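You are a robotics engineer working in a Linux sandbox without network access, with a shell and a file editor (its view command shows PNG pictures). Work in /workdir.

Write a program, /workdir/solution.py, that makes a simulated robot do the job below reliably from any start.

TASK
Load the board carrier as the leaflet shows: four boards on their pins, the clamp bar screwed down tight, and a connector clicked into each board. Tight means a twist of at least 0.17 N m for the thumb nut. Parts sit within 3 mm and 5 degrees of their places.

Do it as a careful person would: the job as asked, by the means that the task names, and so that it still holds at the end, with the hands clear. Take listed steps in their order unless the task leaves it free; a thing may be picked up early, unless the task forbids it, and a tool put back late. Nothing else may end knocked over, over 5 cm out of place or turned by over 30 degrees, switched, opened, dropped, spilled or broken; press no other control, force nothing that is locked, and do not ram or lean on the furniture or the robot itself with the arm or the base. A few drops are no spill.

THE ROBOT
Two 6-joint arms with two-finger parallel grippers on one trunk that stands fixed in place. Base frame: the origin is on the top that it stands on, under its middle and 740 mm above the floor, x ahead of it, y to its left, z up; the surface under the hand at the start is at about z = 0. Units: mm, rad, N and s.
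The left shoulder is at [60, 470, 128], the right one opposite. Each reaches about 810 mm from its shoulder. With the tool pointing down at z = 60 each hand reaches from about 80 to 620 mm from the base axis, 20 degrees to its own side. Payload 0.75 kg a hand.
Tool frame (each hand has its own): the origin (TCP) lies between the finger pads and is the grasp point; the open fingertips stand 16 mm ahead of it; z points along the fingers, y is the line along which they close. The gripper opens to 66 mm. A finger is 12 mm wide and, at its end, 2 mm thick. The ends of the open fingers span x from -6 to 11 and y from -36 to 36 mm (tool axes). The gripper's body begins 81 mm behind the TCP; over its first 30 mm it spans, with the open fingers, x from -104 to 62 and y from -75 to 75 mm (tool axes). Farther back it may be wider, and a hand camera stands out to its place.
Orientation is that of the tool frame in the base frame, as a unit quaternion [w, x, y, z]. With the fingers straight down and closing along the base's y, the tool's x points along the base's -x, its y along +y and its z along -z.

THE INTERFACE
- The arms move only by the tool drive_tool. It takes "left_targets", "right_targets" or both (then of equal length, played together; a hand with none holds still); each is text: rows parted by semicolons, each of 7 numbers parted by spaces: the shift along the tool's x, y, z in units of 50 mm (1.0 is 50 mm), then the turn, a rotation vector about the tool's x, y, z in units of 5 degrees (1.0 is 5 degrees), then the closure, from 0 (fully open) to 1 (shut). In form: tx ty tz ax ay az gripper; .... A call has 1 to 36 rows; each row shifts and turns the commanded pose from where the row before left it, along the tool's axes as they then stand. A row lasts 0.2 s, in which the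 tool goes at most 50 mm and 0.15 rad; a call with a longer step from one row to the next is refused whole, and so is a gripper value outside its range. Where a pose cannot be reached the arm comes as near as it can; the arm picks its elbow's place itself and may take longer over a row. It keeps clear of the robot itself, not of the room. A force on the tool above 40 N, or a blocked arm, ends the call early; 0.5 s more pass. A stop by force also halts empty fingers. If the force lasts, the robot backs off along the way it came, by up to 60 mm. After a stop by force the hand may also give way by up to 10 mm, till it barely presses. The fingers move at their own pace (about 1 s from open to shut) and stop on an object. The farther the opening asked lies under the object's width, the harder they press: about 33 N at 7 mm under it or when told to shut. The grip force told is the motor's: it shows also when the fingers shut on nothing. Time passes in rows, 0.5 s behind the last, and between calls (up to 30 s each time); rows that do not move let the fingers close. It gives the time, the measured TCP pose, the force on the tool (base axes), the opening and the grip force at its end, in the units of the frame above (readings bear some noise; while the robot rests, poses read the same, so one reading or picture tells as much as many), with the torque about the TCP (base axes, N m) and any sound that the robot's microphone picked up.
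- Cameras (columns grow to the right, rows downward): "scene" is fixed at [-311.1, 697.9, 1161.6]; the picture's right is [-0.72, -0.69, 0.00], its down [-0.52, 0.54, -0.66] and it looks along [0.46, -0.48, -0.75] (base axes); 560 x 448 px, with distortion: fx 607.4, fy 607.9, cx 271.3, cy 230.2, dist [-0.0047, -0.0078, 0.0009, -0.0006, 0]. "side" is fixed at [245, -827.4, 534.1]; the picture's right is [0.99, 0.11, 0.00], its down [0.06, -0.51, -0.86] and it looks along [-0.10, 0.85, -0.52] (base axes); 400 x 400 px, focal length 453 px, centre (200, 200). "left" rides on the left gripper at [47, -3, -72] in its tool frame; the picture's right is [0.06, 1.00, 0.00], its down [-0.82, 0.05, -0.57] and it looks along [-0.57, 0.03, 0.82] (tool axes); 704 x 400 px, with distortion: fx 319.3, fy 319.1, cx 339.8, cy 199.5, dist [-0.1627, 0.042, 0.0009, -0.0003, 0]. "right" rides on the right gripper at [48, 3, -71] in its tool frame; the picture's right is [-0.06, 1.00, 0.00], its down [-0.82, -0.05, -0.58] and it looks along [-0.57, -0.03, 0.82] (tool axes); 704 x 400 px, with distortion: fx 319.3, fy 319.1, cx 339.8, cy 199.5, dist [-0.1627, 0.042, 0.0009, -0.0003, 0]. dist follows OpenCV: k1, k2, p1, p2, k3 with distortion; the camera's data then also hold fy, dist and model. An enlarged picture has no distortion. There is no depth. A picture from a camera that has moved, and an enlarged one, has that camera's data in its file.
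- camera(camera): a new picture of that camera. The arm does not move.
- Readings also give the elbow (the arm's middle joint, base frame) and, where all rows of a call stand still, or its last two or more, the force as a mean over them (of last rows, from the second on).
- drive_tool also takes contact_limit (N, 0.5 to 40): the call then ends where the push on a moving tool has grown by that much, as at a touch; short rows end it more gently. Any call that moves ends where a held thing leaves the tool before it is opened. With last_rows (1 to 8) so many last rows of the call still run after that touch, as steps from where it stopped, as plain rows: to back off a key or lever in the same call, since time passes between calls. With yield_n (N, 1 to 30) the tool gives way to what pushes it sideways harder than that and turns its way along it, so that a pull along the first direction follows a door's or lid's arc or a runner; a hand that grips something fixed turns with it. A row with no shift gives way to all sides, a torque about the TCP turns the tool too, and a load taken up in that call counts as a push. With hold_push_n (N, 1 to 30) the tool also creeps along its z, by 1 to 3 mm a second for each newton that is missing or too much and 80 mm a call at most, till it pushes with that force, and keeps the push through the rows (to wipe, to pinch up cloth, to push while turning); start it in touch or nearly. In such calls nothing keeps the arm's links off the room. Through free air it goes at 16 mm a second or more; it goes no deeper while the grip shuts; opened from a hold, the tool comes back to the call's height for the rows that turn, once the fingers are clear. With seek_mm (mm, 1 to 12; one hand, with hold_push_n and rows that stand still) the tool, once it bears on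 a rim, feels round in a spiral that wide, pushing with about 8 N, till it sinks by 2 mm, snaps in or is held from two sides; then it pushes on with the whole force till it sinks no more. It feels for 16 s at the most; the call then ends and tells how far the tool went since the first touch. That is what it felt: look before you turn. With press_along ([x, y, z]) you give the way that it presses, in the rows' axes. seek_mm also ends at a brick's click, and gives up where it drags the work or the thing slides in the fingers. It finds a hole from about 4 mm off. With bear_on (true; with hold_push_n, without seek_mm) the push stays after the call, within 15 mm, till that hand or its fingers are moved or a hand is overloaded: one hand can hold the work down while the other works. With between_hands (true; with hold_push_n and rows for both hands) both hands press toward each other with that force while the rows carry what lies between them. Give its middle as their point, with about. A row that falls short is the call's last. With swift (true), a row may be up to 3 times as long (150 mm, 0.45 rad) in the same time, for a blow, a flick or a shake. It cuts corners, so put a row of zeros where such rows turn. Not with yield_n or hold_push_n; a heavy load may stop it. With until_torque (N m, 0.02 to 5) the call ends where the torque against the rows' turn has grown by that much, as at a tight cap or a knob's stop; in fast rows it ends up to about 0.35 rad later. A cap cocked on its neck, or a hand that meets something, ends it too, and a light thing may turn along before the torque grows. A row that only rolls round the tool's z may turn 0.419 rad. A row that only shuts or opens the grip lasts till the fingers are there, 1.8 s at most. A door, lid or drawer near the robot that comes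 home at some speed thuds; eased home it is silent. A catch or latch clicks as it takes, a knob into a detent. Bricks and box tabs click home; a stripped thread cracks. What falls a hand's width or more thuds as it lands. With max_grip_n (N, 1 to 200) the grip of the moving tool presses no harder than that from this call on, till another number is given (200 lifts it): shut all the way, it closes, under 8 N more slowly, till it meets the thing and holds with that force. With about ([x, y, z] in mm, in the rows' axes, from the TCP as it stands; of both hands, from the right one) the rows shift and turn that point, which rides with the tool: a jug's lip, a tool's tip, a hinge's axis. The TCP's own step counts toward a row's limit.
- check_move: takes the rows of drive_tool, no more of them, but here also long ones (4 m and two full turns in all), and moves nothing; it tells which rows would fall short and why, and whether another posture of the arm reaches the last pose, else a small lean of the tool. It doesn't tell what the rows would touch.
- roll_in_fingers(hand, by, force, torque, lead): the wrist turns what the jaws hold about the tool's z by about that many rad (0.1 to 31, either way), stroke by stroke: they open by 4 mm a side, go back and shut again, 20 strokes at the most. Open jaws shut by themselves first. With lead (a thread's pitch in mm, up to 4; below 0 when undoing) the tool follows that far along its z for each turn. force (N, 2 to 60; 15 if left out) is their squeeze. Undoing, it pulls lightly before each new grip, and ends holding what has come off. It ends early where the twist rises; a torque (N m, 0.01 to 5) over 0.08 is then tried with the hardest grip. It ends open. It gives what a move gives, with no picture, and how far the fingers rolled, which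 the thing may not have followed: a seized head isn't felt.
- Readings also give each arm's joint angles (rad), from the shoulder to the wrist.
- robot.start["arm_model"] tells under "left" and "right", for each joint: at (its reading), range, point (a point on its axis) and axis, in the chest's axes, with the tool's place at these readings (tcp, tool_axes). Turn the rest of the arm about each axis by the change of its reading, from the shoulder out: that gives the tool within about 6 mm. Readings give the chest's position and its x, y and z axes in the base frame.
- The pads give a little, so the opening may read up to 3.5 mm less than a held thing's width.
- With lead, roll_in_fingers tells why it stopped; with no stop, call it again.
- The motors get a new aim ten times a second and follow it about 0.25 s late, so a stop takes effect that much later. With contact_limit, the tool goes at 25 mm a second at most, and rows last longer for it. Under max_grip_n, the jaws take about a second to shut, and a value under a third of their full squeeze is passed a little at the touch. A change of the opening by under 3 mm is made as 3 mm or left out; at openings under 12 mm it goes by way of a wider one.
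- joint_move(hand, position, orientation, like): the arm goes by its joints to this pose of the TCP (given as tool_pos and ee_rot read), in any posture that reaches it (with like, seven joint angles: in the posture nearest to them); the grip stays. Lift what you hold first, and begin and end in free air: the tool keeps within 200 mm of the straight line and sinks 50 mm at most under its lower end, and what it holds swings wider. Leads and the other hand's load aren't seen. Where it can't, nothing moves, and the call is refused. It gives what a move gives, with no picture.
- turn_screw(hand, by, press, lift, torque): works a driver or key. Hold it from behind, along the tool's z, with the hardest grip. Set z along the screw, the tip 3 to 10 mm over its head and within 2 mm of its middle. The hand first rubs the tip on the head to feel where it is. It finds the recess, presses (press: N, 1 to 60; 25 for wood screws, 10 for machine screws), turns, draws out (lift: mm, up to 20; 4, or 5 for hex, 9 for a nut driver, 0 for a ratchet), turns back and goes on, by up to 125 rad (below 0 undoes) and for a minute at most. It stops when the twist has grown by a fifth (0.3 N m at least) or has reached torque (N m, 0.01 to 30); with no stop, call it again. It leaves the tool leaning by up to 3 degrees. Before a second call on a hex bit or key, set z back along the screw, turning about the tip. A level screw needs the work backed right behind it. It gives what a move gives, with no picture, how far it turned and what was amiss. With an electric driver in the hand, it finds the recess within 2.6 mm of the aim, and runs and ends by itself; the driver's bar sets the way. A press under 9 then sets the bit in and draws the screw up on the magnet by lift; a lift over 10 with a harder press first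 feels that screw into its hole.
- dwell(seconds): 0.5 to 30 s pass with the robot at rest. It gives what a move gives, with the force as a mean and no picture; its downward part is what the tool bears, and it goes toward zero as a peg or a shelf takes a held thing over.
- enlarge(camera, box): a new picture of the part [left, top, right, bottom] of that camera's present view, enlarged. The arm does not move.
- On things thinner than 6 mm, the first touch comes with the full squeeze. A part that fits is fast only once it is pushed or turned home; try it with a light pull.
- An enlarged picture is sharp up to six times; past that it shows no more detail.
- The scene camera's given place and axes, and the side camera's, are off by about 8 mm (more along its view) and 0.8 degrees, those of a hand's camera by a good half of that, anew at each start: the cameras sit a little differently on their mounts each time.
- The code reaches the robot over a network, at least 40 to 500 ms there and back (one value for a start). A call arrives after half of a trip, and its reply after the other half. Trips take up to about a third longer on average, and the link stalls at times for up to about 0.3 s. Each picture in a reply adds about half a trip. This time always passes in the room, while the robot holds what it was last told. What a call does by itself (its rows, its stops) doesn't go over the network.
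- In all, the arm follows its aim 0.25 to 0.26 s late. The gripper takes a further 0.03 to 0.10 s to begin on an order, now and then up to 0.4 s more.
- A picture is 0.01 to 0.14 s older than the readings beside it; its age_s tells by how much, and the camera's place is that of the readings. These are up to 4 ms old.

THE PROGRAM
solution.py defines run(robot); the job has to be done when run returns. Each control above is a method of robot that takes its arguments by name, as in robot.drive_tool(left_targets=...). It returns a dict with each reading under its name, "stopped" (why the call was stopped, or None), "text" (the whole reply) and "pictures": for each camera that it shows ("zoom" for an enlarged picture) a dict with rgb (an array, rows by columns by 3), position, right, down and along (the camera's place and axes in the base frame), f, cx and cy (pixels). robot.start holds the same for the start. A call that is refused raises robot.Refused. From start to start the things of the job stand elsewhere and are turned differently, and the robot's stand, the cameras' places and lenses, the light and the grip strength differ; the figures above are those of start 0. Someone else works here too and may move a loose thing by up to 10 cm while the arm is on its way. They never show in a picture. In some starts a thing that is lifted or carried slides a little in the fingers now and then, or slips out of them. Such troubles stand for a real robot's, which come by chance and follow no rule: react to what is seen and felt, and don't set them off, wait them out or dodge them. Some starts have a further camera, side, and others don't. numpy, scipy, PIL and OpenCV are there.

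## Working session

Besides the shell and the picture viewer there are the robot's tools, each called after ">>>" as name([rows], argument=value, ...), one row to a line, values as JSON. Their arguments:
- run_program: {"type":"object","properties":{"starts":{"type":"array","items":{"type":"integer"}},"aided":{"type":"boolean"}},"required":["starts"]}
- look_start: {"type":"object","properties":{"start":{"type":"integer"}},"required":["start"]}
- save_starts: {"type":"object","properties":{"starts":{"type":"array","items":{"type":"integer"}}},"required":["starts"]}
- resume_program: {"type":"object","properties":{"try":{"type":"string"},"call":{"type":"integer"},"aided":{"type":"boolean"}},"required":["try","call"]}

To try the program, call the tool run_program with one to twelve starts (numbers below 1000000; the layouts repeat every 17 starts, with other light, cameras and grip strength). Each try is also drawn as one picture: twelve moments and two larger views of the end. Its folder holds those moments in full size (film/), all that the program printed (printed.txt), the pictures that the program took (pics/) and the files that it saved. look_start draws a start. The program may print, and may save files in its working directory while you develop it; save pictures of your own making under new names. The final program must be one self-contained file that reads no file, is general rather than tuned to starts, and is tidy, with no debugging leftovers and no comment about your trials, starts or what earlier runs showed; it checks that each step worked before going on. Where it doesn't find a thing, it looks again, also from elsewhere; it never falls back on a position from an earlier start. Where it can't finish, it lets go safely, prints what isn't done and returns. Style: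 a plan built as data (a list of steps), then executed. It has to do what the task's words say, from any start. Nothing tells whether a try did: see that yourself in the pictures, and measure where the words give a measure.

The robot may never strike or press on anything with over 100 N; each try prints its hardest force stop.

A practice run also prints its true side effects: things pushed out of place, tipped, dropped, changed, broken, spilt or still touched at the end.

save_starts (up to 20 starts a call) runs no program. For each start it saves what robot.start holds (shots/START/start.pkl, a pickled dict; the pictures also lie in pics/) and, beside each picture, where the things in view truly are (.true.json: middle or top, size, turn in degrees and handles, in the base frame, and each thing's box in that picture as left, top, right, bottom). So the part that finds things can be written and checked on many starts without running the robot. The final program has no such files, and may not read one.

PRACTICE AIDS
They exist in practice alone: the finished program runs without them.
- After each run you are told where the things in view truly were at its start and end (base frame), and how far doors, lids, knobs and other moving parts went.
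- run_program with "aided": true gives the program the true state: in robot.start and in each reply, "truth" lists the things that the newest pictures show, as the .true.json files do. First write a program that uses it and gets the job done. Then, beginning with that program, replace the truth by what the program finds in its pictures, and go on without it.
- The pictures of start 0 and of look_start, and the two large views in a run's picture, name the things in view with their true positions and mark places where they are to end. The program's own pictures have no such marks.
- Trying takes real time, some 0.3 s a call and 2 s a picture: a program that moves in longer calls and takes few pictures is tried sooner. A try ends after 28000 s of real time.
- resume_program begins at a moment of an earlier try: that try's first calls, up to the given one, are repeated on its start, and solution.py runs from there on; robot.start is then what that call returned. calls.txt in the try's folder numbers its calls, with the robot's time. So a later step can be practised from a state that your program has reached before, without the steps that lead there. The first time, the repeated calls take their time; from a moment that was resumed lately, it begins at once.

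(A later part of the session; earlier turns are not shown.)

```bash
cd /workdir && head -5 runs/052_start105/calls.txt && wc -l runs/052_start105/calls.txt && sed -n 600,615p runs/052_start105/calls.txt | cut -c1-200; ls runs/052_start105/pics | wc -l; ls runs/052_start105/pics | tail -70 | tr '\n' ' '
```

```text
1 0.9 s joint_move
2 6.5 s drive_tool
3 7.3 s joint_move
4 11.4 s drive_tool
5 11.5 s camera
930 runs/052_start105/calls.txt
600 1019.0 s drive_tool
601 1027.1 s drive_tool
602 1029.3 s drive_tool
603 1029.4 s enlarge
604 1031.3 s drive_tool
605 1032.4 s drive_tool
606 1032.5 s enlarge
607 1033.9 s drive_tool
608 1034.9 s drive_tool
609 1035.8 s drive_tool
610 1036.8 s drive_tool
611 1037.8 s drive_tool
612 1038.8 s drive_tool
613 1038.9 s enlarge
614 1040.7 s drive_tool
615 1041.7 s drive_tool
358
782_zoom.json 782_zoom.png 787_zoom.json 787_zoom.png 791_zoom.json 791_zoom.png 800_zoom.json 800_zoom.png 815_zoom.json 815_zoom.png 840_zoom.json 840_zoom.png 841_zoom.json 841_zoom.png 843_zoom.json 843_zoom.png 849_left.json 849_left.png 851_left.json 851_left.png 853_left.json 853_left.png 855_left.json 855_left.png 857_left.json 857_left.png 862_right.json 862_right.png 864_right.json 864_right.png 866_right.json 866_right.png 868_right.json 868_right.png 870_right.json 870_right.png 874_zoom.json 874_zoom.png 878_zoom.json 878_zoom.png 882_zoom.json 882_zoom.png 907_zoom.json 907_zoom.png 908_zoom.json 908_zoom.png 910_zoom.json 910_zoom.png 914_zoom.json 914_zoom.png 919_zoom.json 919_zoom.png 944_zoom.json 944_zoom.png 945_zoom.json 945_zoom.png 947_zoom.json 947_zoom.png 951_zoom.json 951_zoom.png 955_zoom.json 955_zoom.png 964_zoom.json 964_zoom.png 968_zoom.json 968_zoom.png 977_zoom.json 977_zoom.png 988_zoom.json 988_zoom.png 
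```

```bash
cd /workdir && cat src/k_skills.py; cat tile.py
```

```text
# ---------------------------------------------------------------- looking at parts

def seen(fit, thing, least=0.35):
    if fit.found < least or fit.length < 0.3 * min(thing.kind.outline, 500):
        raise Setback(f"the {thing.kind.name} is not seen where it should be")
    return fit.T


def see_resting(bench, view, thing, reach, least=0.35):
    """Bring the pose of a part that is not in a hand up to date from a picture."""
    yaws = (0,) if reach < 4 or thing.kind in (NUT, BAR, CARRIER) else (0, -4, 4)
    T = thing.T if thing.askew else level_pose(thing.T, 0 if thing.kind is CARRIER else thing.T[2, 3])
    guesses = [raised(turned(T, yaw), mm) for yaw in yaws for mm in (0, -2, 2)]
    lean = 4 if thing.askew else 0.4
    fit = bench.sight(view, thing, guesses, spread((reach, reach, 2.5), (lean, lean, 3)), reach, 0.6 if reach >= 4 else 0.3)
    if abs(apart(T, fit.T)[2]) > 8:
        raise Setback(f"the {thing.kind.name} is not seen at the height where it should be")
    thing.put(seen(fit, thing, least), thing.parent)


def see_held(bench, view, thing, loosely):
    """Find how a part sits in the fingers; it may have slid, or swung about the line between the pads."""
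    T = view.tool @ thing.local
    swings = ((0, -2, 2, -4, 4) if thing.kind is BAR else (0, -5, 5, -10, 10)) if loosely else (0,)
    pivot = view.tool @ pose((0, 0, 10))
    guesses = [pivot @ pose(turn=spin([0, np.radians(swing), 0])) @ inverse(pivot) @ T for swing in swings]
    doubt = spread((2, 0.7, 2), (1.5, 4, 2)) * (1 if loosely else 0.5)
    across = thing.local[:3, :3].T ** 2
    doubt = np.sqrt(np.r_[across @ doubt[:3] ** 2, across @ doubt[3:] ** 2])
    fit = bench.sight(view, thing, guesses, doubt, 5 if loosely else 2, 0.4 if loosely else 0.3, None)
    thing.local = inverse(view.tool) @ seen(fit, thing)


def see_seat(bench, view, seat, reach):
    """Measure the carrier and then, for a socket, its board within the play of the pins."""
    if seat.parent:
        see_resting(bench, view, bench.carrier, reach)
        if seat.parent.kind is BOARD:
            board = seat.parent
            fit = bench.sight(view, board, [board.T], spread((0.3, 0.3, 0.1), (0.1, 0.1, 0.5)), 0.5, 0.3, keep=1)
            if fit.found > 0.5 and norm(apart(board.T, fit.T)[:3]) < 0.8:
                board.put(fit.T, bench.carrier)


def seat_surroundings(thing, seat):
    if thing.kind is BAR and seat.parent:
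        return np.vstack([thing.corners, seat.parent.corners])
    wide = {BOARD: 50, CONNECTOR: 36}.get(thing.kind, 40)
    return np.vstack([thing.corners, apply(seat.T, block((-wide, wide), (-wide, wide), (-3, 0)))])


def is_holding(hand, width):
    return hand.closure == 1 and width - 4.5 < hand.opening < width + 2


def check_grip(hand, thing, width):
    if not is_holding(hand, width):
        raise Setback(f"the {thing.kind.name} is not in the {hand.name} hand")


def look_at_seat(bench, thing, seat, move, loosely, reach=3):
    """Measure a held part and its seat in one picture."""
    check_grip(move.hand, thing, move.hold.width)
    view = move.hand.snap(seat_surroundings(thing, seat), 4)
    see_held(bench, view, thing, loosely)
    see_seat(bench, view, seat, reach)


def lengthwise(T, eye, point):
    """What share of a line of sight runs along a pose's x."""
    return abs((point - eye) @ T[:3, 0]) / norm(point - eye)


def post_lookout(bench, hand):
    """Bring the free hand to where its camera looks across an end of the carrier; gives that end, or None."""
    T = bench.carrier.T
    end = min((apply(T, (x, y, STUD_TOP)) for x, y in STUDS), key=lambda end: norm(end - hand.linkage.base))
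    goals = [goal for distance in (230, 300)
             for goal in bench.viewpoints(hand, end, distance, hand.across(pose(end, yaw_of(T))), (42, 30, 52, 18), True)]
    goals.sort(key=lambda goal: round(lengthwise(T, (goal @ hand.mount)[:3, 3], end) / 0.15))
    with contextlib.suppress(NoWay):
        bench.visit(hand, goals, True)
        return end
    return None


def look_across_bar(bench, bar, lookout, end):
    """The hand's own camera looks along the bar and judges that way badly; the other one counts as far as it looks across."""
    carrier = bench.carrier
    view = lookout.snap(end + block((-70, 70), (-70, 70), (-60, 10)))
    own, holder, shift = carrier.T, bar.parent, 0.0
    bar.put(bar.T, carrier)
    with contextlib.suppress(Setback):
        see_resting(bench, view, carrier, 9)
        fit = bench.sight(view, bar, [bar.T], spread((5, 0.4, 1.5), (1, 0.7, 0.2)), 7, 0.4)
        shift = apply(inverse(bar.T), seen(fit, bar)[:3, 3])[0]
    print('      lookout shift', round(shift, 2), round(lengthwise(own, view.eye, end), 2))  # DEV
    shift /= 1.15 + 12 * lengthwise(own, view.eye, end) ** 2
    carrier.put(own)
    bar.put(bar.T @ pose((shift, 0, 0)), holder)


# ---------------------------------------------------------------- picking up and putting down

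def pick(bench, thing, move):
    hand, hold = move.hand, move.hold

    def goal():
        return thing.T @ pose(yaw=move.pick_turn) @ hold.local

    opening, margin = widest_opening(bench, bench.room([thing]), goal(), hold.width)
    hand.open_to(max(opening, 40))
    bench.travel(hand, raised(goal(), 45))
    view = hand.snap(thing.corners, 14)
    if thing.parent:
        see_resting(bench, view, bench.carrier, 12)
    see_resting(bench, view, thing, 3 if thing.parent and not thing.askew else 12, 0.42)
    hand.open_to(opening)
    hand.glide(raised(goal(), 20), 2, 3)
    see_resting(bench, hand.snap(thing.corners, 4), thing, 3)
    if not hand.glide(goal(), np.clip(0.4 * margin, 0.8, 1.2), 1.2):
        raise Setback(f"the {hand.name} hand did not get round the {thing.kind.name}")
    hand.open_to(0)
    check_grip(hand, thing, hold.width)
    origin, caught = thing.T @ pose(yaw=move.pick_turn), thing.kind.entry if thing.parent else 0
    move.origin, thing.move, thing.askew = Seat(None, origin), move, False
    thing.put(origin, hand)
    hand.draw_up(caught)
    hand.rise(35)
    check_grip(hand, thing, hold.width)


def height_over(thing, seat):
    return thing.T[2, 3] - seat.T[2, 3]


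def hover(thing, seat, height):
    """The tool pose that holds a part so far above where it meets its seat."""
    return raised(seat.T, thing.kind.entry * bool(seat.parent) + height) @ inverse(thing.local)


def lower(hand, thing, seat):
    """Let a part down in short steps, keeping it over its seat, till it bears on something."""
    hand.step_to(raised(seat.T, height_over(thing, seat) - 2) @ inverse(thing.local), 0)
    pushed, longest = 0.0, np.clip(10 * hand.softness, 2, 7)
    while pushed < 16 and hand.push < (14 if pushed < 2 else 6.5) and height_over(thing, seat) > -4:
        height = height_over(thing, seat)
        step = 2.5 if height > thing.kind.entry - 2 or thing.kind is NUT else np.clip(0.7 * height + 1, 2, longest)
        hand.shift(np.r_[apart(thing.T, seat.T)[:2] * (0.4 if pushed < 1 else 0), -step], 1.3)
        sunk = height - height_over(thing, seat)
        pushed = pushed + step - sunk if sunk < 0.4 * step else 0.0
        tell(hand, f'lower {step:.1f}', thing, seat)  # DEV


def feel_in(hand, thing, seat):
    """Let a part down and, where it stands on a rim, feel for the way in; the bar may have to find each stud."""
    lower(hand, thing, seat)
    for attempt in range(0 if seat.parent is None else 5 if thing.kind is BAR else 1):
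        height = height_over(thing, seat)
        tell(hand, 'stands', thing, seat)  # DEV
        if height < thing.kind.lodged or (attempt > 1 and height > thing.kind.entry - 3):
            return
        hand.seek()
        tell(hand, 'sought', thing, seat)  # DEV


def lodge(bench, thing, seat, move):
    """Carry a held part to its seat and let it down; after a miss, lift it, look again and try afresh."""
    hand, kind, lookout = move.hand, thing.kind, bench.other(move.hand)
    bench.travel(hand, hover(thing, seat, 21 + kind.sag))
    look_at_seat(bench, thing, seat, move, True, 12)
    end = post_lookout(bench, lookout) if kind is BAR and seat.parent else None
    for _ in range(5):
        hand.glide(hover(thing, seat, 10), 1.5, 3)
        look_at_seat(bench, thing, seat, move, False)
        if end is not None:
            look_across_bar(bench, thing, lookout, end)
        if kind is BAR and ERR: thing.local = thing.local @ ERR.pop(0)  # DEV
        hand.glide(hover(thing, seat, 4 if kind is BAR else 2.5), 0.9 if seat.parent else 3, 1.5,
                   apply(thing.local, kind.bulk.corners), 7)
        tell(hand, 'lined', thing, seat)  # DEV
        feel_in(hand, thing, seat)
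        if seat.parent and kind is not BAR:
            look_at_seat(bench, thing, seat, move, True)
            tell(hand, 'looked', thing, seat)  # DEV
        if seat.parent is None or height_over(thing, seat) < kind.lodged:
            return
        hand.draw_up(kind.entry + 2 - height_over(thing, seat))
        hand.rise(10 + kind.sag / 2)
        look_at_seat(bench, thing, seat, move, True)
    raise Setback(f"the {kind.name} does not go into its place")


def click_in(hand, thing, seat, width):
    """Push a connector on till it is heard to go home; if the pads slide down on it, take it afresh."""
    for grip, newtons in itertools.product(range(3), (20, 25, 30)):
        if hand.clicks:
            break
        if grip and newtons == 20:
            hand.release(width + 7)
            hand.glide(raised(seat.T, 2.5) @ inverse(thing.local), 1.2)
            hand.open_to(0)
            check_grip(hand, thing, width)
        hand.press(newtons)
        tell(hand, f'press {newtons}')  # DEV
    if not hand.clicks:
        raise Setback("the connector did not click")


def start_thread(hand):
    """Give a nut a first turn on its stud, as far as the wrist has room."""
    hand.ease()
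    hand.roll(np.clip(WRIST_RANGE - hand.wound, 0, 1.6), until_torque=0.15)


def let_go(bench, thing, seat, move):
    hand = move.hand
    opening, margin = widest_opening(bench, bench.room([thing]), hand.T, move.hold.width)
    hand.release(opening)
    thing.put(seat.T, seat.parent)
    straight = 8 if margin < 5 else 0
    hand.draw_up(straight)
    hand.rise(38 - straight)


def lay_down(bench, thing, stop, move):
    """Lay a held part down by feel; that also levels one which has swung in the fingers."""
    hand, kind = move.hand, thing.kind
    bench.travel(hand, hover(thing, stop, 21 + kind.sag))
    hand.glide(hover(thing, stop, kind.sag + 3), 1.5, 3)
    lower(hand, thing, stop)
    let_go(bench, thing, stop, move)
    thing.askew = True


def set_upright(bench, thing, stop, move):
    pick(bench, thing, move)
    lay_down(bench, thing, stop, move)
    if not find_again(bench, thing):
        raise Setback(f"the {thing.kind.name} is not where it was laid down")


def sits_in(bench, view, thing, seat, reach):
    """Whether a picture shows a part in its seat; along the bar it cannot judge finely, nor does it need to."""
    try:
        see_seat(bench, view, seat, reach)
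        see_resting(bench, view, thing, 4 if seat.parent else 8)
    except Setback:
        return False
    along, across, height = apply(inverse(seat.T), thing.T[:3, 3])
    tell(view.hand, 'seated', thing, seat)  # DEV
    return not seat.parent or (abs(along) < (8 if thing.kind is BAR else 1.5) and abs(across) < 1.5
                               and height < thing.kind.lodged)


def check_seated(bench, thing, seat, hand):
    """Look at a part that was let go, in doubt also from elsewhere; if it is not in its seat it counts as askew."""
    left = thing.local
    for swing in (None, 0, 50):
        hand = hand if swing is None else bench.look_at(seat.T, thing.kind is BAR, swing)
        if sits_in(bench, hand.snap(seat_surroundings(thing, seat), 4), thing, seat, 4 if swing is None else 12):
            if seat.parent:
                thing.put(seat.T, seat.parent)
            return
        thing.local = left
    thing.askew = True
    raise Setback(f"the {thing.kind.name} does not sit in its place")


def carry(bench, thing, stop, move, final):
    """Take a part to a seat, see it in and let it go."""
    hand, target = move.hand, Seat(stop.parent, stop.local @ pose(yaw=move.seat_turn))
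    pick(bench, thing, move)
    hand.clicks = 0
    lodge(bench, thing, target, move)
    if final and thing.kind is CONNECTOR:
        click_in(hand, thing, target, move.hold.width)
    if final and thing.kind is NUT:
        start_thread(hand)
    let_go(bench, thing, target, move)
    check_seated(bench, thing, target, hand)


def install(bench, kind, seat):
    """Bring a part of that kind into its seat, by way of the other hand if need be."""
    for _ in range(8):
        if occupant(bench, kind, seat):
            occupant(bench, kind, seat).fitted = True
            return
        tipped = next((thing for thing in bench.things if thing.kind is kind and thing.tipped), None)
        thing, stop, move = (tipped, *righting_leg(bench, tipped)) if tipped else next_leg(bench, kind, seat)
        print('==', kind.name, move.hand.name, move.hold.width, move.hold.key[-2:], round(move.price, 1), stop is seat, round(tilt_of(thing.T)), bench.robot.n)  # DEV
        try:
            if tipped:
                set_upright(bench, thing, stop, move)
            else:
                carry(bench, thing, stop, move, stop is seat)
        except Setback:
            bench.mishaps[move.hand, move.hold.key] += 1
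            thing.askew |= kind is BOARD and thing.parent is bench.carrier
            raise
    raise Setback(f"the {kind.name} did not get to its place")
import cv2,sys,numpy as np,os
def tile(fs,out,cols=2,scale=1.0):
    ims=[]
    for f in fs:
        im=cv2.imread(f) if isinstance(f,str) else f
        if scale!=1: im=cv2.resize(im,None,fx=scale,fy=scale,interpolation=cv2.INTER_AREA if scale<1 else cv2.INTER_CUBIC)
        if isinstance(f,str): cv2.putText(im,os.path.basename(f)[:-4],(4,14),0,0.45,(0,255,255),1)
        ims.append(im)
    h=max(i.shape[0] for i in ims); w=max(i.shape[1] for i in ims)
    ims=[cv2.copyMakeBorder(i,0,h-i.shape[0],0,w-i.shape[1],0) for i in ims]
    while len(ims)%cols: ims.append(np.zeros_like(ims[0]))
    cv2.imwrite(out,np.vstack([np.hstack(ims[i:i+cols]) for i in range(0,len(ims),cols)]))
if __name__=='__main__':
    tile(sys.argv[4:],sys.argv[1],int(sys.argv[2]),float(sys.argv[3]))
```

```bash
cd /workdir && P=runs/052_start105/pics && ls $P | grep png | tr '\n' ' ' && python3 tile.py /tmp/t105.png 4 0.55 $P/815_zoom.png $P/840_zoom.png $P/841_zoom.png $P/843_zoom.png $P/849_left.png $P/851_left.png $P/862_right.png $P/864_right.png $P/874_zoom.png $P/878_zoom.png $P/882_zoom.png $P/907_zoom.png
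```

```text
000_left.png 000_right.png 000_scene.png 000_side.png 006_left.png 007_right.png 012_left.png 014_left.png 016_left.png 019_left.png 022_left.png 029_right.png 031_right.png 033_right.png 036_right.png 039_right.png 045_zoom.png 047_zoom.png 050_zoom.png 052_zoom.png 057_zoom.png 059_zoom.png 062_zoom.png 064_zoom.png 068_zoom.png 069_zoom.png 072_zoom.png 073_zoom.png 075_zoom.png 076_zoom.png 079_zoom.png 081_zoom.png 082_zoom.png 085_zoom.png 086_zoom.png 088_zoom.png 089_zoom.png 092_zoom.png 093_zoom.png 095_zoom.png 096_zoom.png 099_zoom.png 100_zoom.png 102_zoom.png 103_zoom.png 105_zoom.png 106_zoom.png 108_zoom.png 109_zoom.png 113_zoom.png 118_zoom.png 129_zoom.png 133_zoom.png 145_zoom.png 152_zoom.png 156_zoom.png 161_zoom.png 171_zoom.png 173_zoom.png 187_zoom.png 195_zoom.png 200_zoom.png 204_zoom.png 214_zoom.png 218_zoom.png 232_zoom.png 241_zoom.png 244_zoom.png 250_zoom.png 258_zoom.png 262_zoom.png 270_zoom.png 278_zoom.png 283_zoom.png 286_zoom.png 297_zoom.png 301_zoom.png 302_zoom.png 322_zoom.png 326_zoom.png 331_zoom.png 340_zoom.png 342_zoom.png 349_zoom.png 358_zoom.png 362_zoom.png 400_zoom.png 406_zoom.png 413_left.png 415_left.png 417_left.png 419_left.png 421_left.png 427_right.png 429_right.png 431_right.png 433_right.png 435_right.png 440_zoom.png 443_zoom.png 445_zoom.png 446_zoom.png 449_zoom.png 450_zoom.png 452_zoom.png 453_zoom.png 456_zoom.png 457_zoom.png 459_zoom.png 460_zoom.png 463_zoom.png 470_zoom.png 478_zoom.png 481_zoom.png 493_zoom.png 502_zoom.png 505_zoom.png 548_zoom.png 552_zoom.png 590_zoom.png 594_zoom.png 638_zoom.png 642_zoom.png 648_zoom.png 656_zoom.png 659_zoom.png 666_zoom.png 677_zoom.png 680_zoom.png 684_zoom.png 692_zoom.png 695_zoom.png 707_zoom.png 717_zoom.png 721_zoom.png 725_zoom.png 732_zoom.png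 734_zoom.png 741_zoom.png 750_zoom.png 753_zoom.png 756_zoom.png 765_zoom.png 768_zoom.png 782_zoom.png 787_zoom.png 791_zoom.png 800_zoom.png 815_zoom.png 840_zoom.png 841_zoom.png 843_zoom.png 849_left.png 851_left.png 853_left.png 855_left.png 857_left.png 862_right.png 864_right.png 866_right.png 868_right.png 870_right.png 874_zoom.png 878_zoom.png 882_zoom.png 907_zoom.png 908_zoom.png 910_zoom.png 914_zoom.png 919_zoom.png 944_zoom.png 945_zoom.png 947_zoom.png 951_zoom.png 955_zoom.png 964_zoom.png 968_zoom.png 977_zoom.png 988_zoom.png 
```

View /tmp/t105.png

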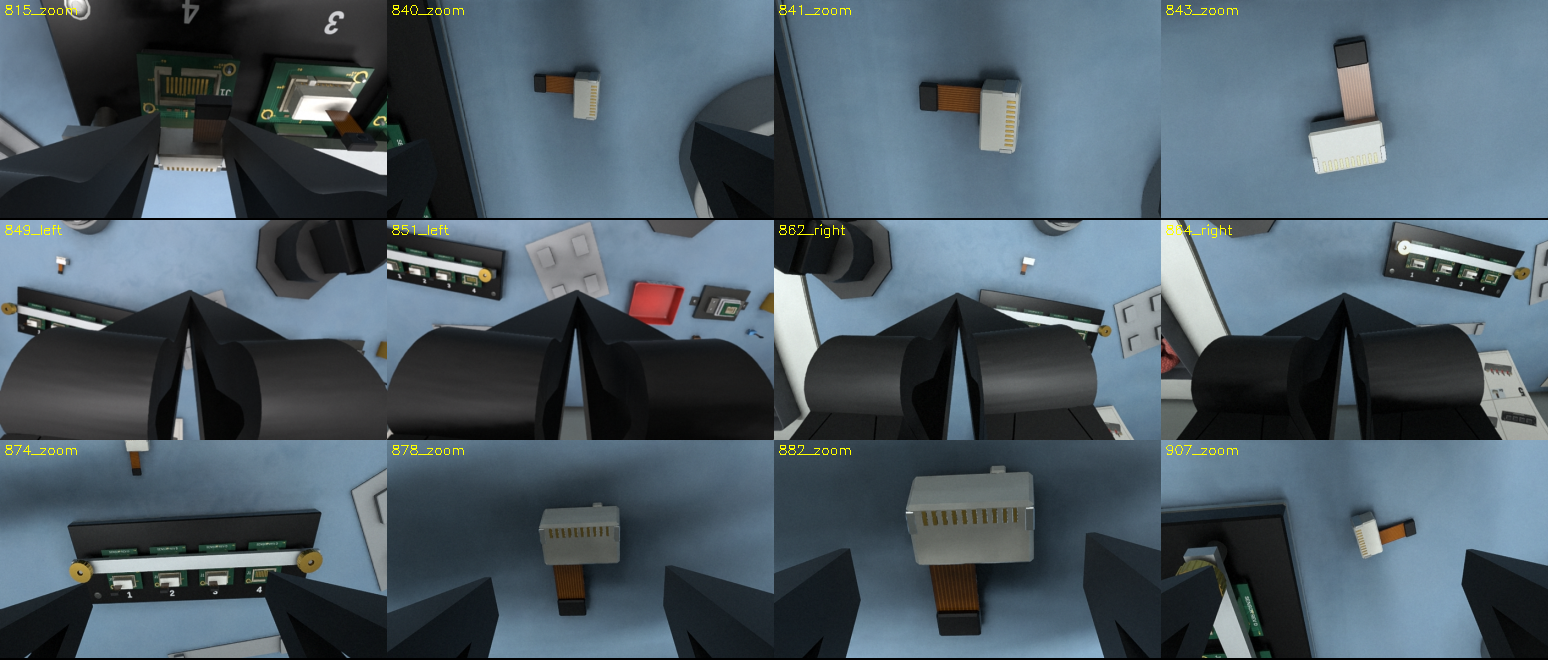

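>>> run_program(starts=[102,104,106,107,112,113], aided=false)

```text
start 102: the program ran to its end; ended at 1159 s after 695 calls; force stops 0; side effects: none; picture: runs/053_start102/film.png
truly, at the start (base frame, mm): board carrier middle [252.0, -47.0, 31.0], turned -91.0 degrees; sensor board middle [113.0, 235.0, 17.0], turned -64.0 degrees; sensor board middle [142.0, 167.0, 17.0], turned -69.0 degrees; sensor board middle [189.0, 269.0, 17.0], turned -67.0 degrees; sensor board middle [219.0, 201.0, 17.0], turned -63.0 degrees; clamp bar middle [355.0, -33.0, 17.0], turned -90.0 degrees; sensor connector middle [262.0, -397.0, 19.0], turned -13.0 degrees; sensor connector middle [364.0, -237.0, 19.0], turned -39.0 degrees; sensor connector middle [352.0, -293.0, 19.0], turned -164.0 degrees; sensor connector middle [371.0, -330.0, 19.0], turned 92.0 degrees; thumb nut middle [193.0, -232.0, 7.0], turned -72.0 degrees; thumb nut middle [201.0, -295.0, 7.0], turned 35.0 degrees; bar rest middle [355.0, -33.0, 6.0], turned -90.0 degrees; carrier leaflet middle [508.0, -75.0, 133.0], turned -88.0 degrees; board rest middle [166.0, 218.0, 6.0], turned -66.0 degrees; red scrap tray middle [265.0, 410.0, 15.0], turned -90.0 degrees
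truly, at the end (base frame, mm): board carrier middle [252.0, -47.0, 31.0], turned -91.0 degrees; sensor board middle [252.0, -17.0, 37.0], turned -91.0 degrees; sensor board middle [251.0, -137.0, 37.0], turned -91.0 degrees; sensor board middle [253.0, 42.0, 37.0], turned -91.0 degrees; sensor board middle [252.0, -77.0, 37.0], turned -91.0 degrees; clamp bar middle [265.0, -47.0, 47.0], turned -91.0 degrees; sensor connector middle [236.0, -77.0, 53.0], turned -92.0 degrees; sensor connector middle [238.0, 42.0, 53.0], turned -91.0 degrees; sensor connector middle [236.0, -137.0, 53.0], turned -91.0 degrees; sensor connector middle [237.0, -17.0, 53.0], turned -91.0 degrees; thumb nut middle [266.0, 85.0, 59.0], turned 171.0 degrees; thumb nut middle [262.0, -179.0, 59.0], turned -173.0 degrees; red scrap tray middle [265.0, 410.0, 15.0], turned -90.0 degrees; scorched sensor plug middle [364.0, 580.0, 19.0], turned -84.0 degrees; board rest middle [166.0, 218.0, 6.0], turned -66.0 degrees; sensor unit leaflet middle [554.0, 610.0, 133.0], turned -90.0 degrees
done: cameras checked
done: carrier and parts found
done: board 4 on its pins
done: board 3 on its pins
done: board 2 on its pins
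done: board 1 on its pins
done: clamp bar on the studs
done: thumb nut 1 on its stud
done: thumb nut 1 run down
done: thumb nut 2 on its stud
done: thumb nut 2 run down
done: thumb nut 2 tight
done: thumb nut 1 tight
done: connector clicked into board 4
done: connector clicked into board 3
done: connector clicked into board 2
done: connector clicked into board 1
done: hands clear

start 104: the program ran to its end; ended at 1110 s after 695 calls; force stops 0; side effects: none; picture: runs/053_start104/film.png
truly, at the start (base frame, mm): board carrier middle [323.0, -3.0, 31.0], turned -88.0 degrees; sensor board middle [317.0, 314.0, 17.0], turned -80.0 degrees; sensor board middle [327.0, 240.0, 17.0], turned -85.0 degrees; sensor board middle [400.0, 325.0, 17.0], turned -83.0 degrees; sensor board middle [410.0, 252.0, 17.0], turned -79.0 degrees; clamp bar middle [420.0, -20.0, 17.0], turned -90.0 degrees; sensor connector middle [409.0, -214.0, 19.0], turned 150.0 degrees; sensor connector middle [137.0, -61.0, 19.0], turned 16.0 degrees; sensor connector middle [358.0, -291.0, 19.0], turned -84.0 degrees; sensor connector middle [188.0, -106.0, 19.0], turned 136.0 degrees; thumb nut middle [478.0, -299.0, 7.0], turned 3.0 degrees; thumb nut middle [481.0, -62.0, 7.0], turned -142.0 degrees; bar rest middle [420.0, -20.0, 6.0], turned -90.0 degrees; board rest middle [364.0, 283.0, 6.0], turned -82.0 degrees; carrier leaflet middle [616.0, 75.0, 133.0], turned -91.0 degrees; red scrap tray middle [315.0, 460.0, 15.0], turned -90.0 degrees
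truly, at the end (base frame, mm): board carrier middle [318.0, -4.0, 31.0], turned -89.0 degrees; sensor board middle [317.0, 27.0, 37.0], turned -89.0 degrees; sensor board middle [320.0, -94.0, 37.0], turned -89.0 degrees; sensor board middle [316.0, 86.0, 37.0], turned -88.0 degrees; sensor board middle [319.0, -33.0, 37.0], turned -89.0 degrees; clamp bar middle [331.0, -3.0, 47.0], turned -89.0 degrees; sensor connector middle [302.0, 26.0, 53.0], turned -88.0 degrees; sensor connector middle [304.0, -34.0, 53.0], turned -89.0 degrees; sensor connector middle [301.0, 86.0, 53.0], turned -88.0 degrees; sensor connector middle [305.0, -94.0, 53.0], turned -89.0 degrees; thumb nut middle [333.0, -135.0, 59.0], turned 142.0 degrees; thumb nut middle [327.0, 129.0, 59.0], turned -52.0 degrees; red scrap tray middle [315.0, 460.0, 15.0], turned -90.0 degrees; board rest middle [364.0, 283.0, 6.0], turned -82.0 degrees; scorched sensor plug middle [414.0, 630.0, 19.0], turned -84.0 degrees; sensor unit leaflet middle [603.0, 660.0, 133.0], turned -90.0 degrees
done: cameras checked
done: carrier and parts found
done: board 4 on its pins
done: board 3 on its pins
done: board 2 on its pins
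done: board 1 on its pins
done: clamp bar on the studs
done: thumb nut 1 on its stud
done: thumb nut 1 run down
done: thumb nut 2 on its stud
done: thumb nut 2 run down
done: thumb nut 2 tight
done: thumb nut 1 tight
done: connector clicked into board 4
done: connector clicked into board 3
done: connector clicked into board 2
done: connector clicked into board 1
done: hands clear

start 106: the program ran to its end; ended at 1344 s after 788 calls; force stops 0; side effects: none; picture: runs/053_start106/film.png
truly, at the start (base frame, mm): board carrier middle [249.0, 14.0, 31.0], turned -98.0 degrees; sensor board middle [228.0, 356.0, 17.0], turned -76.0 degrees; sensor board middle [243.0, 284.0, 17.0], turned -81.0 degrees; sensor board middle [310.0, 374.0, 17.0], turned -79.0 degrees; sensor board middle [325.0, 301.0, 17.0], turned -75.0 degrees; clamp bar middle [365.0, 2.0, 17.0], turned -88.0 degrees; sensor connector middle [112.0, -175.0, 19.0], turned 25.0 degrees; sensor connector middle [251.0, -310.0, 19.0], turned 148.0 degrees; sensor connector middle [428.0, -264.0, 19.0], turned -170.0 degrees; sensor connector middle [117.0, -280.0, 19.0], turned 169.0 degrees; thumb nut middle [421.0, -82.0, 7.0], turned 91.0 degrees; thumb nut middle [235.0, -175.0, 7.0], turned -28.0 degrees; bar rest middle [365.0, 2.0, 6.0], turned -88.0 degrees; carrier leaflet middle [560.0, 53.0, 133.0], turned -86.0 degrees; board rest middle [277.0, 329.0, 6.0], turned -78.0 degrees
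truly, at the end (base frame, mm): board carrier middle [248.0, 14.0, 31.0], turned -97.0 degrees; sensor board middle [252.0, 43.0, 37.0], turned -97.0 degrees; sensor board middle [237.0, -75.0, 37.0], turned -97.0 degrees; sensor board middle [260.0, 103.0, 37.0], turned -97.0 degrees; sensor board middle [244.0, -16.0, 37.0], turned -97.0 degrees; clamp bar middle [261.0, 12.0, 47.0], turned -97.0 degrees; sensor connector middle [222.0, -73.0, 53.0], turned -97.0 degrees; sensor connector middle [237.0, 45.0, 53.0], turned -97.0 degrees; sensor connector middle [244.0, 105.0, 53.0], turned -98.0 degrees; sensor connector middle [229.0, -14.0, 53.0], turned -97.0 degrees; thumb nut middle [277.0, 143.0, 59.0], turned -68.0 degrees; thumb nut middle [243.0, -119.0, 59.0], turned 127.0 degrees; red scrap tray middle [265.0, 510.0, 15.0], turned -90.0 degrees; board rest middle [277.0, 329.0, 6.0], turned -78.0 degrees; scorched sensor plug middle [364.0, 680.0, 19.0], turned -84.0 degrees; sensor unit leaflet middle [554.0, 710.0, 133.0], turned -90.0 degrees
done: cameras checked
done: carrier and parts found
done: board 4 on its pins
done: board 3 on its pins
done: board 2 on its pins
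done: board 1 on its pins
done: clamp bar on the studs
done: thumb nut 1 on its stud
done: thumb nut 1 run down
done: thumb nut 2 on its stud
done: thumb nut 2 run down
setback at 'thumb nut 2 tight': the nut is not screwed down tight
done: thumb nut 2 tight
done: thumb nut 1 tight
done: connector clicked into board 4
done: connector clicked into board 3
done: connector clicked into board 2
done: connector clicked into board 1
done: hands clear

start 107: the program ran to its end; ended at 1166 s after 710 calls; force stops 0; side effects: none; picture: runs/053_start107/film.png
truly, at the start (base frame, mm): board carrier middle [180.0, 32.0, 31.0], turned 107.0 degrees; sensor board middle [329.0, 344.0, 17.0], turned -94.0 degrees; sensor board middle [321.0, 270.0, 17.0], turned -99.0 degrees; sensor board middle [412.0, 336.0, 17.0], turned -97.0 degrees; sensor board middle [405.0, 262.0, 17.0], turned -93.0 degrees; clamp bar middle [435.0, 60.0, 17.0], turned -89.0 degrees; sensor connector middle [215.0, -240.0, 19.0], turned -57.0 degrees; sensor connector middle [368.0, -171.0, 19.0], turned 73.0 degrees; sensor connector middle [331.0, 90.0, 19.0], turned -177.0 degrees; sensor connector middle [323.0, -196.0, 19.0], turned 116.0 degrees; thumb nut middle [302.0, -297.0, 7.0], turned -32.0 degrees; thumb nut middle [473.0, -344.0, 7.0], turned 115.0 degrees; bar rest middle [435.0, 60.0, 6.0], turned -89.0 degrees; board rest middle [367.0, 303.0, 6.0], turned -96.0 degrees; carrier leaflet middle [595.0, 25.0, 133.0], turned -96.0 degrees; red scrap tray middle [315.0, 510.0, 15.0], turned -90.0 degrees
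truly, at the end (base frame, mm): board carrier middle [180.0, 32.0, 31.0], turned 107.0 degrees; sensor board middle [171.0, 60.0, 37.0], turned 107.0 degrees; sensor board middle [206.0, -54.0, 37.0], turned 107.0 degrees; sensor board middle [154.0, 117.0, 37.0], turned 107.0 degrees; sensor board middle [188.0, 3.0, 37.0], turned 106.0 degrees; clamp bar middle [168.0, 28.0, 47.0], turned -73.0 degrees; sensor connector middle [168.0, 122.0, 53.0], turned 107.0 degrees; sensor connector middle [185.0, 64.0, 53.0], turned 107.0 degrees; sensor connector middle [203.0, 7.0, 53.0], turned 107.0 degrees; sensor connector middle [220.0, -50.0, 53.0], turned 107.0 degrees; thumb nut middle [206.0, -98.0, 59.0], turned 111.0 degrees; thumb nut middle [130.0, 155.0, 59.0], turned -126.0 degrees; red scrap tray middle [315.0, 510.0, 15.0], turned -90.0 degrees; board rest middle [367.0, 303.0, 6.0], turned -96.0 degrees; scorched sensor plug middle [414.0, 680.0, 19.0], turned -84.0 degrees; bar rest middle [435.0, 60.0, 6.0], turned -89.0 degrees
done: cameras checked
done: carrier and parts found
done: board 1 on its pins
done: board 2 on its pins
done: board 3 on its pins
done: board 4 on its pins
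done: clamp bar on the studs
done: thumb nut 1 on its stud
done: thumb nut 1 run down
done: thumb nut 2 on its stud
done: thumb nut 2 run down
done: thumb nut 2 tight
done: thumb nut 1 tight
done: connector clicked into board 1
done: connector clicked into board 2
done: connector clicked into board 3
done: connector clicked into board 4
done: hands clear

start 112: the program ran to its end; ended at 1386 s after 683 calls; force stops 0; side effects: none; picture: runs/053_start112/film.png
truly, at the start (base frame, mm): board carrier middle [281.0, -25.0, 31.0], turned -90.0 degrees; sensor board middle [261.0, 307.0, 17.0], turned -73.0 degrees; sensor board middle [280.0, 235.0, 17.0], turned -78.0 degrees; sensor board middle [342.0, 328.0, 17.0], turned -76.0 degrees; sensor board middle [361.0, 257.0, 17.0], turned -72.0 degrees; clamp bar middle [414.0, -37.0, 17.0], turned -85.0 degrees; sensor connector middle [99.0, -246.0, 19.0], turned -57.0 degrees; sensor connector middle [213.0, -271.0, 19.0], turned -85.0 degrees; sensor connector middle [452.0, -277.0, 19.0], turned 127.0 degrees; sensor connector middle [345.0, -236.0, 19.0], turned -53.0 degrees; thumb nut middle [173.0, -99.0, 7.0], turned -60.0 degrees; thumb nut middle [149.0, -166.0, 7.0], turned 158.0 degrees; bar rest middle [414.0, -37.0, 6.0], turned -85.0 degrees; carrier leaflet middle [571.0, 8.0, 133.0], turned -88.0 degrees; board rest middle [311.0, 282.0, 6.0], turned -75.0 degrees; red scrap tray middle [315.0, 460.0, 15.0], turned -90.0 degrees
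truly, at the end (base frame, mm): board carrier middle [279.0, -25.0, 31.0], turned -90.0 degrees; sensor board middle [279.0, 5.0, 37.0], turned -90.0 degrees; sensor board middle [280.0, -115.0, 37.0], turned -90.0 degrees; sensor board middle [279.0, 66.0, 37.0], turned -89.0 degrees; sensor board middle [279.0, -55.0, 37.0], turned -90.0 degrees; clamp bar middle [292.0, -24.0, 47.0], turned -90.0 degrees; sensor connector middle [264.0, 5.0, 53.0], turned -90.0 degrees; sensor connector middle [264.0, -55.0, 53.0], turned -90.0 degrees; sensor connector middle [264.0, 65.0, 53.0], turned -89.0 degrees; sensor connector middle [265.0, -115.0, 53.0], turned -90.0 degrees; thumb nut middle [290.0, 107.0, 59.0], turned 39.0 degrees; thumb nut middle [292.0, -157.0, 59.0], turned -33.0 degrees; red scrap tray middle [315.0, 460.0, 15.0], turned -90.0 degrees; board rest middle [311.0, 282.0, 6.0], turned -75.0 degrees; scorched sensor plug middle [414.0, 630.0, 19.0], turned -84.0 degrees; sensor unit leaflet middle [604.0, 660.0, 133.0], turned -90.0 degrees
done: cameras checked
done: carrier and parts found
done: board 4 on its pins
done: board 3 on its pins
done: board 2 on its pins
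done: board 1 on its pins
done: clamp bar on the studs
done: thumb nut 1 on its stud
done: thumb nut 1 run down
done: thumb nut 2 on its stud
done: thumb nut 2 run down
done: thumb nut 2 tight
done: thumb nut 1 tight
done: connector clicked into board 4
done: connector clicked into board 3
done: connector clicked into board 2
done: connector clicked into board 1
done: hands clear

start 113: the program ran to its end; ended at 1977 s after 771 calls; force stops 0; side effects: none; picture: runs/053_start113/film.png
truly, at the start (base frame, mm): board carrier middle [296.0, -1.0, 31.0], turned -93.0 degrees; sensor board middle [306.0, 289.0, 17.0], turned -95.0 degrees; sensor board middle [297.0, 215.0, 17.0], turned -100.0 degrees; sensor board middle [389.0, 279.0, 17.0], turned -98.0 degrees; sensor board middle [380.0, 205.0, 17.0], turned -94.0 degrees; clamp bar middle [394.0, -36.0, 17.0], turned -91.0 degrees; sensor connector middle [356.0, -213.0, 19.0], turned -103.0 degrees; sensor connector middle [478.0, -240.0, 19.0], turned -15.0 degrees; sensor connector middle [110.0, -262.0, 19.0], turned -113.0 degrees; sensor connector middle [266.0, -225.0, 19.0], turned 78.0 degrees; thumb nut middle [401.0, -357.0, 7.0], turned 32.0 degrees; thumb nut middle [537.0, -240.0, 7.0], turned -45.0 degrees; board rest middle [343.0, 247.0, 6.0], turned -97.0 degrees; bar rest middle [394.0, -36.0, 6.0], turned -91.0 degrees; carrier leaflet middle [568.0, 48.0, 133.0], turned -86.0 degrees; red scrap tray middle [315.0, 460.0, 15.0], turned -90.0 degrees
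truly, at the end (base frame, mm): board carrier middle [296.0, -1.0, 31.0], turned -93.0 degrees; sensor board middle [295.0, -31.0, 37.0], turned -93.0 degrees; sensor board middle [292.0, -91.0, 37.0], turned -93.0 degrees; sensor board middle [372.0, 299.0, 12.0], turned -81.0 degrees; sensor board middle [313.0, 29.0, 37.0], turned -144.0 degrees; clamp bar middle [394.0, -36.0, 17.0], turned -91.0 degrees; sensor connector middle [356.0, -213.0, 19.0], turned -103.0 degrees; sensor connector middle [478.0, -240.0, 19.0], turned -15.0 degrees; sensor connector middle [110.0, -262.0, 19.0], turned -113.0 degrees; sensor connector middle [266.0, -225.0, 19.0], turned 78.0 degrees; thumb nut middle [401.0, -357.0, 7.0], turned 32.0 degrees; thumb nut middle [537.0, -240.0, 7.0], turned -45.0 degrees; red scrap tray middle [315.0, 460.0, 15.0], turned -90.0 degrees; board rest middle [343.0, 247.0, 6.0], turned -97.0 degrees; scorched sensor plug middle [414.0, 630.0, 19.0], turned -84.0 degrees; sensor unit leaflet middle [603.0, 660.0, 133.0], turned -90.0 degrees
done: cameras checked
done: carrier and parts found
done: board 4 on its pins
setback at 'board 3 on its pins': the left hand was stopped: stopped in row 17 (left hand): the held thing left the tool; the commanded pose is now the measured one
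done: board 3 on its pins
setback at 'board 2 on its pins': the left hand was stopped: stopped in row 6 (left hand): the held thing left the tool; the commanded pose is now the measured one
setback at 'board 2 on its pins': no board was found
setback at 'board 2 on its pins': no board was found
setback at 'board 2 on its pins': no board was found
setback at 'board 2 on its pins': no board was found
setback at 'board 2 on its pins': no board was found
NOT DONE: board 2 on its pins; board 1 on its pins; clamp bar on the studs; thumb nut 1 on its stud; thumb nut 1 run down; thumb nut 2 on its stud; thumb nut 2 run down; thumb nut 2 tight; thumb nut 1 tight; connector clicked into board 4; connector clicked into board 3; connector clicked into board 2; connector clicked into board 1; hands clear
```

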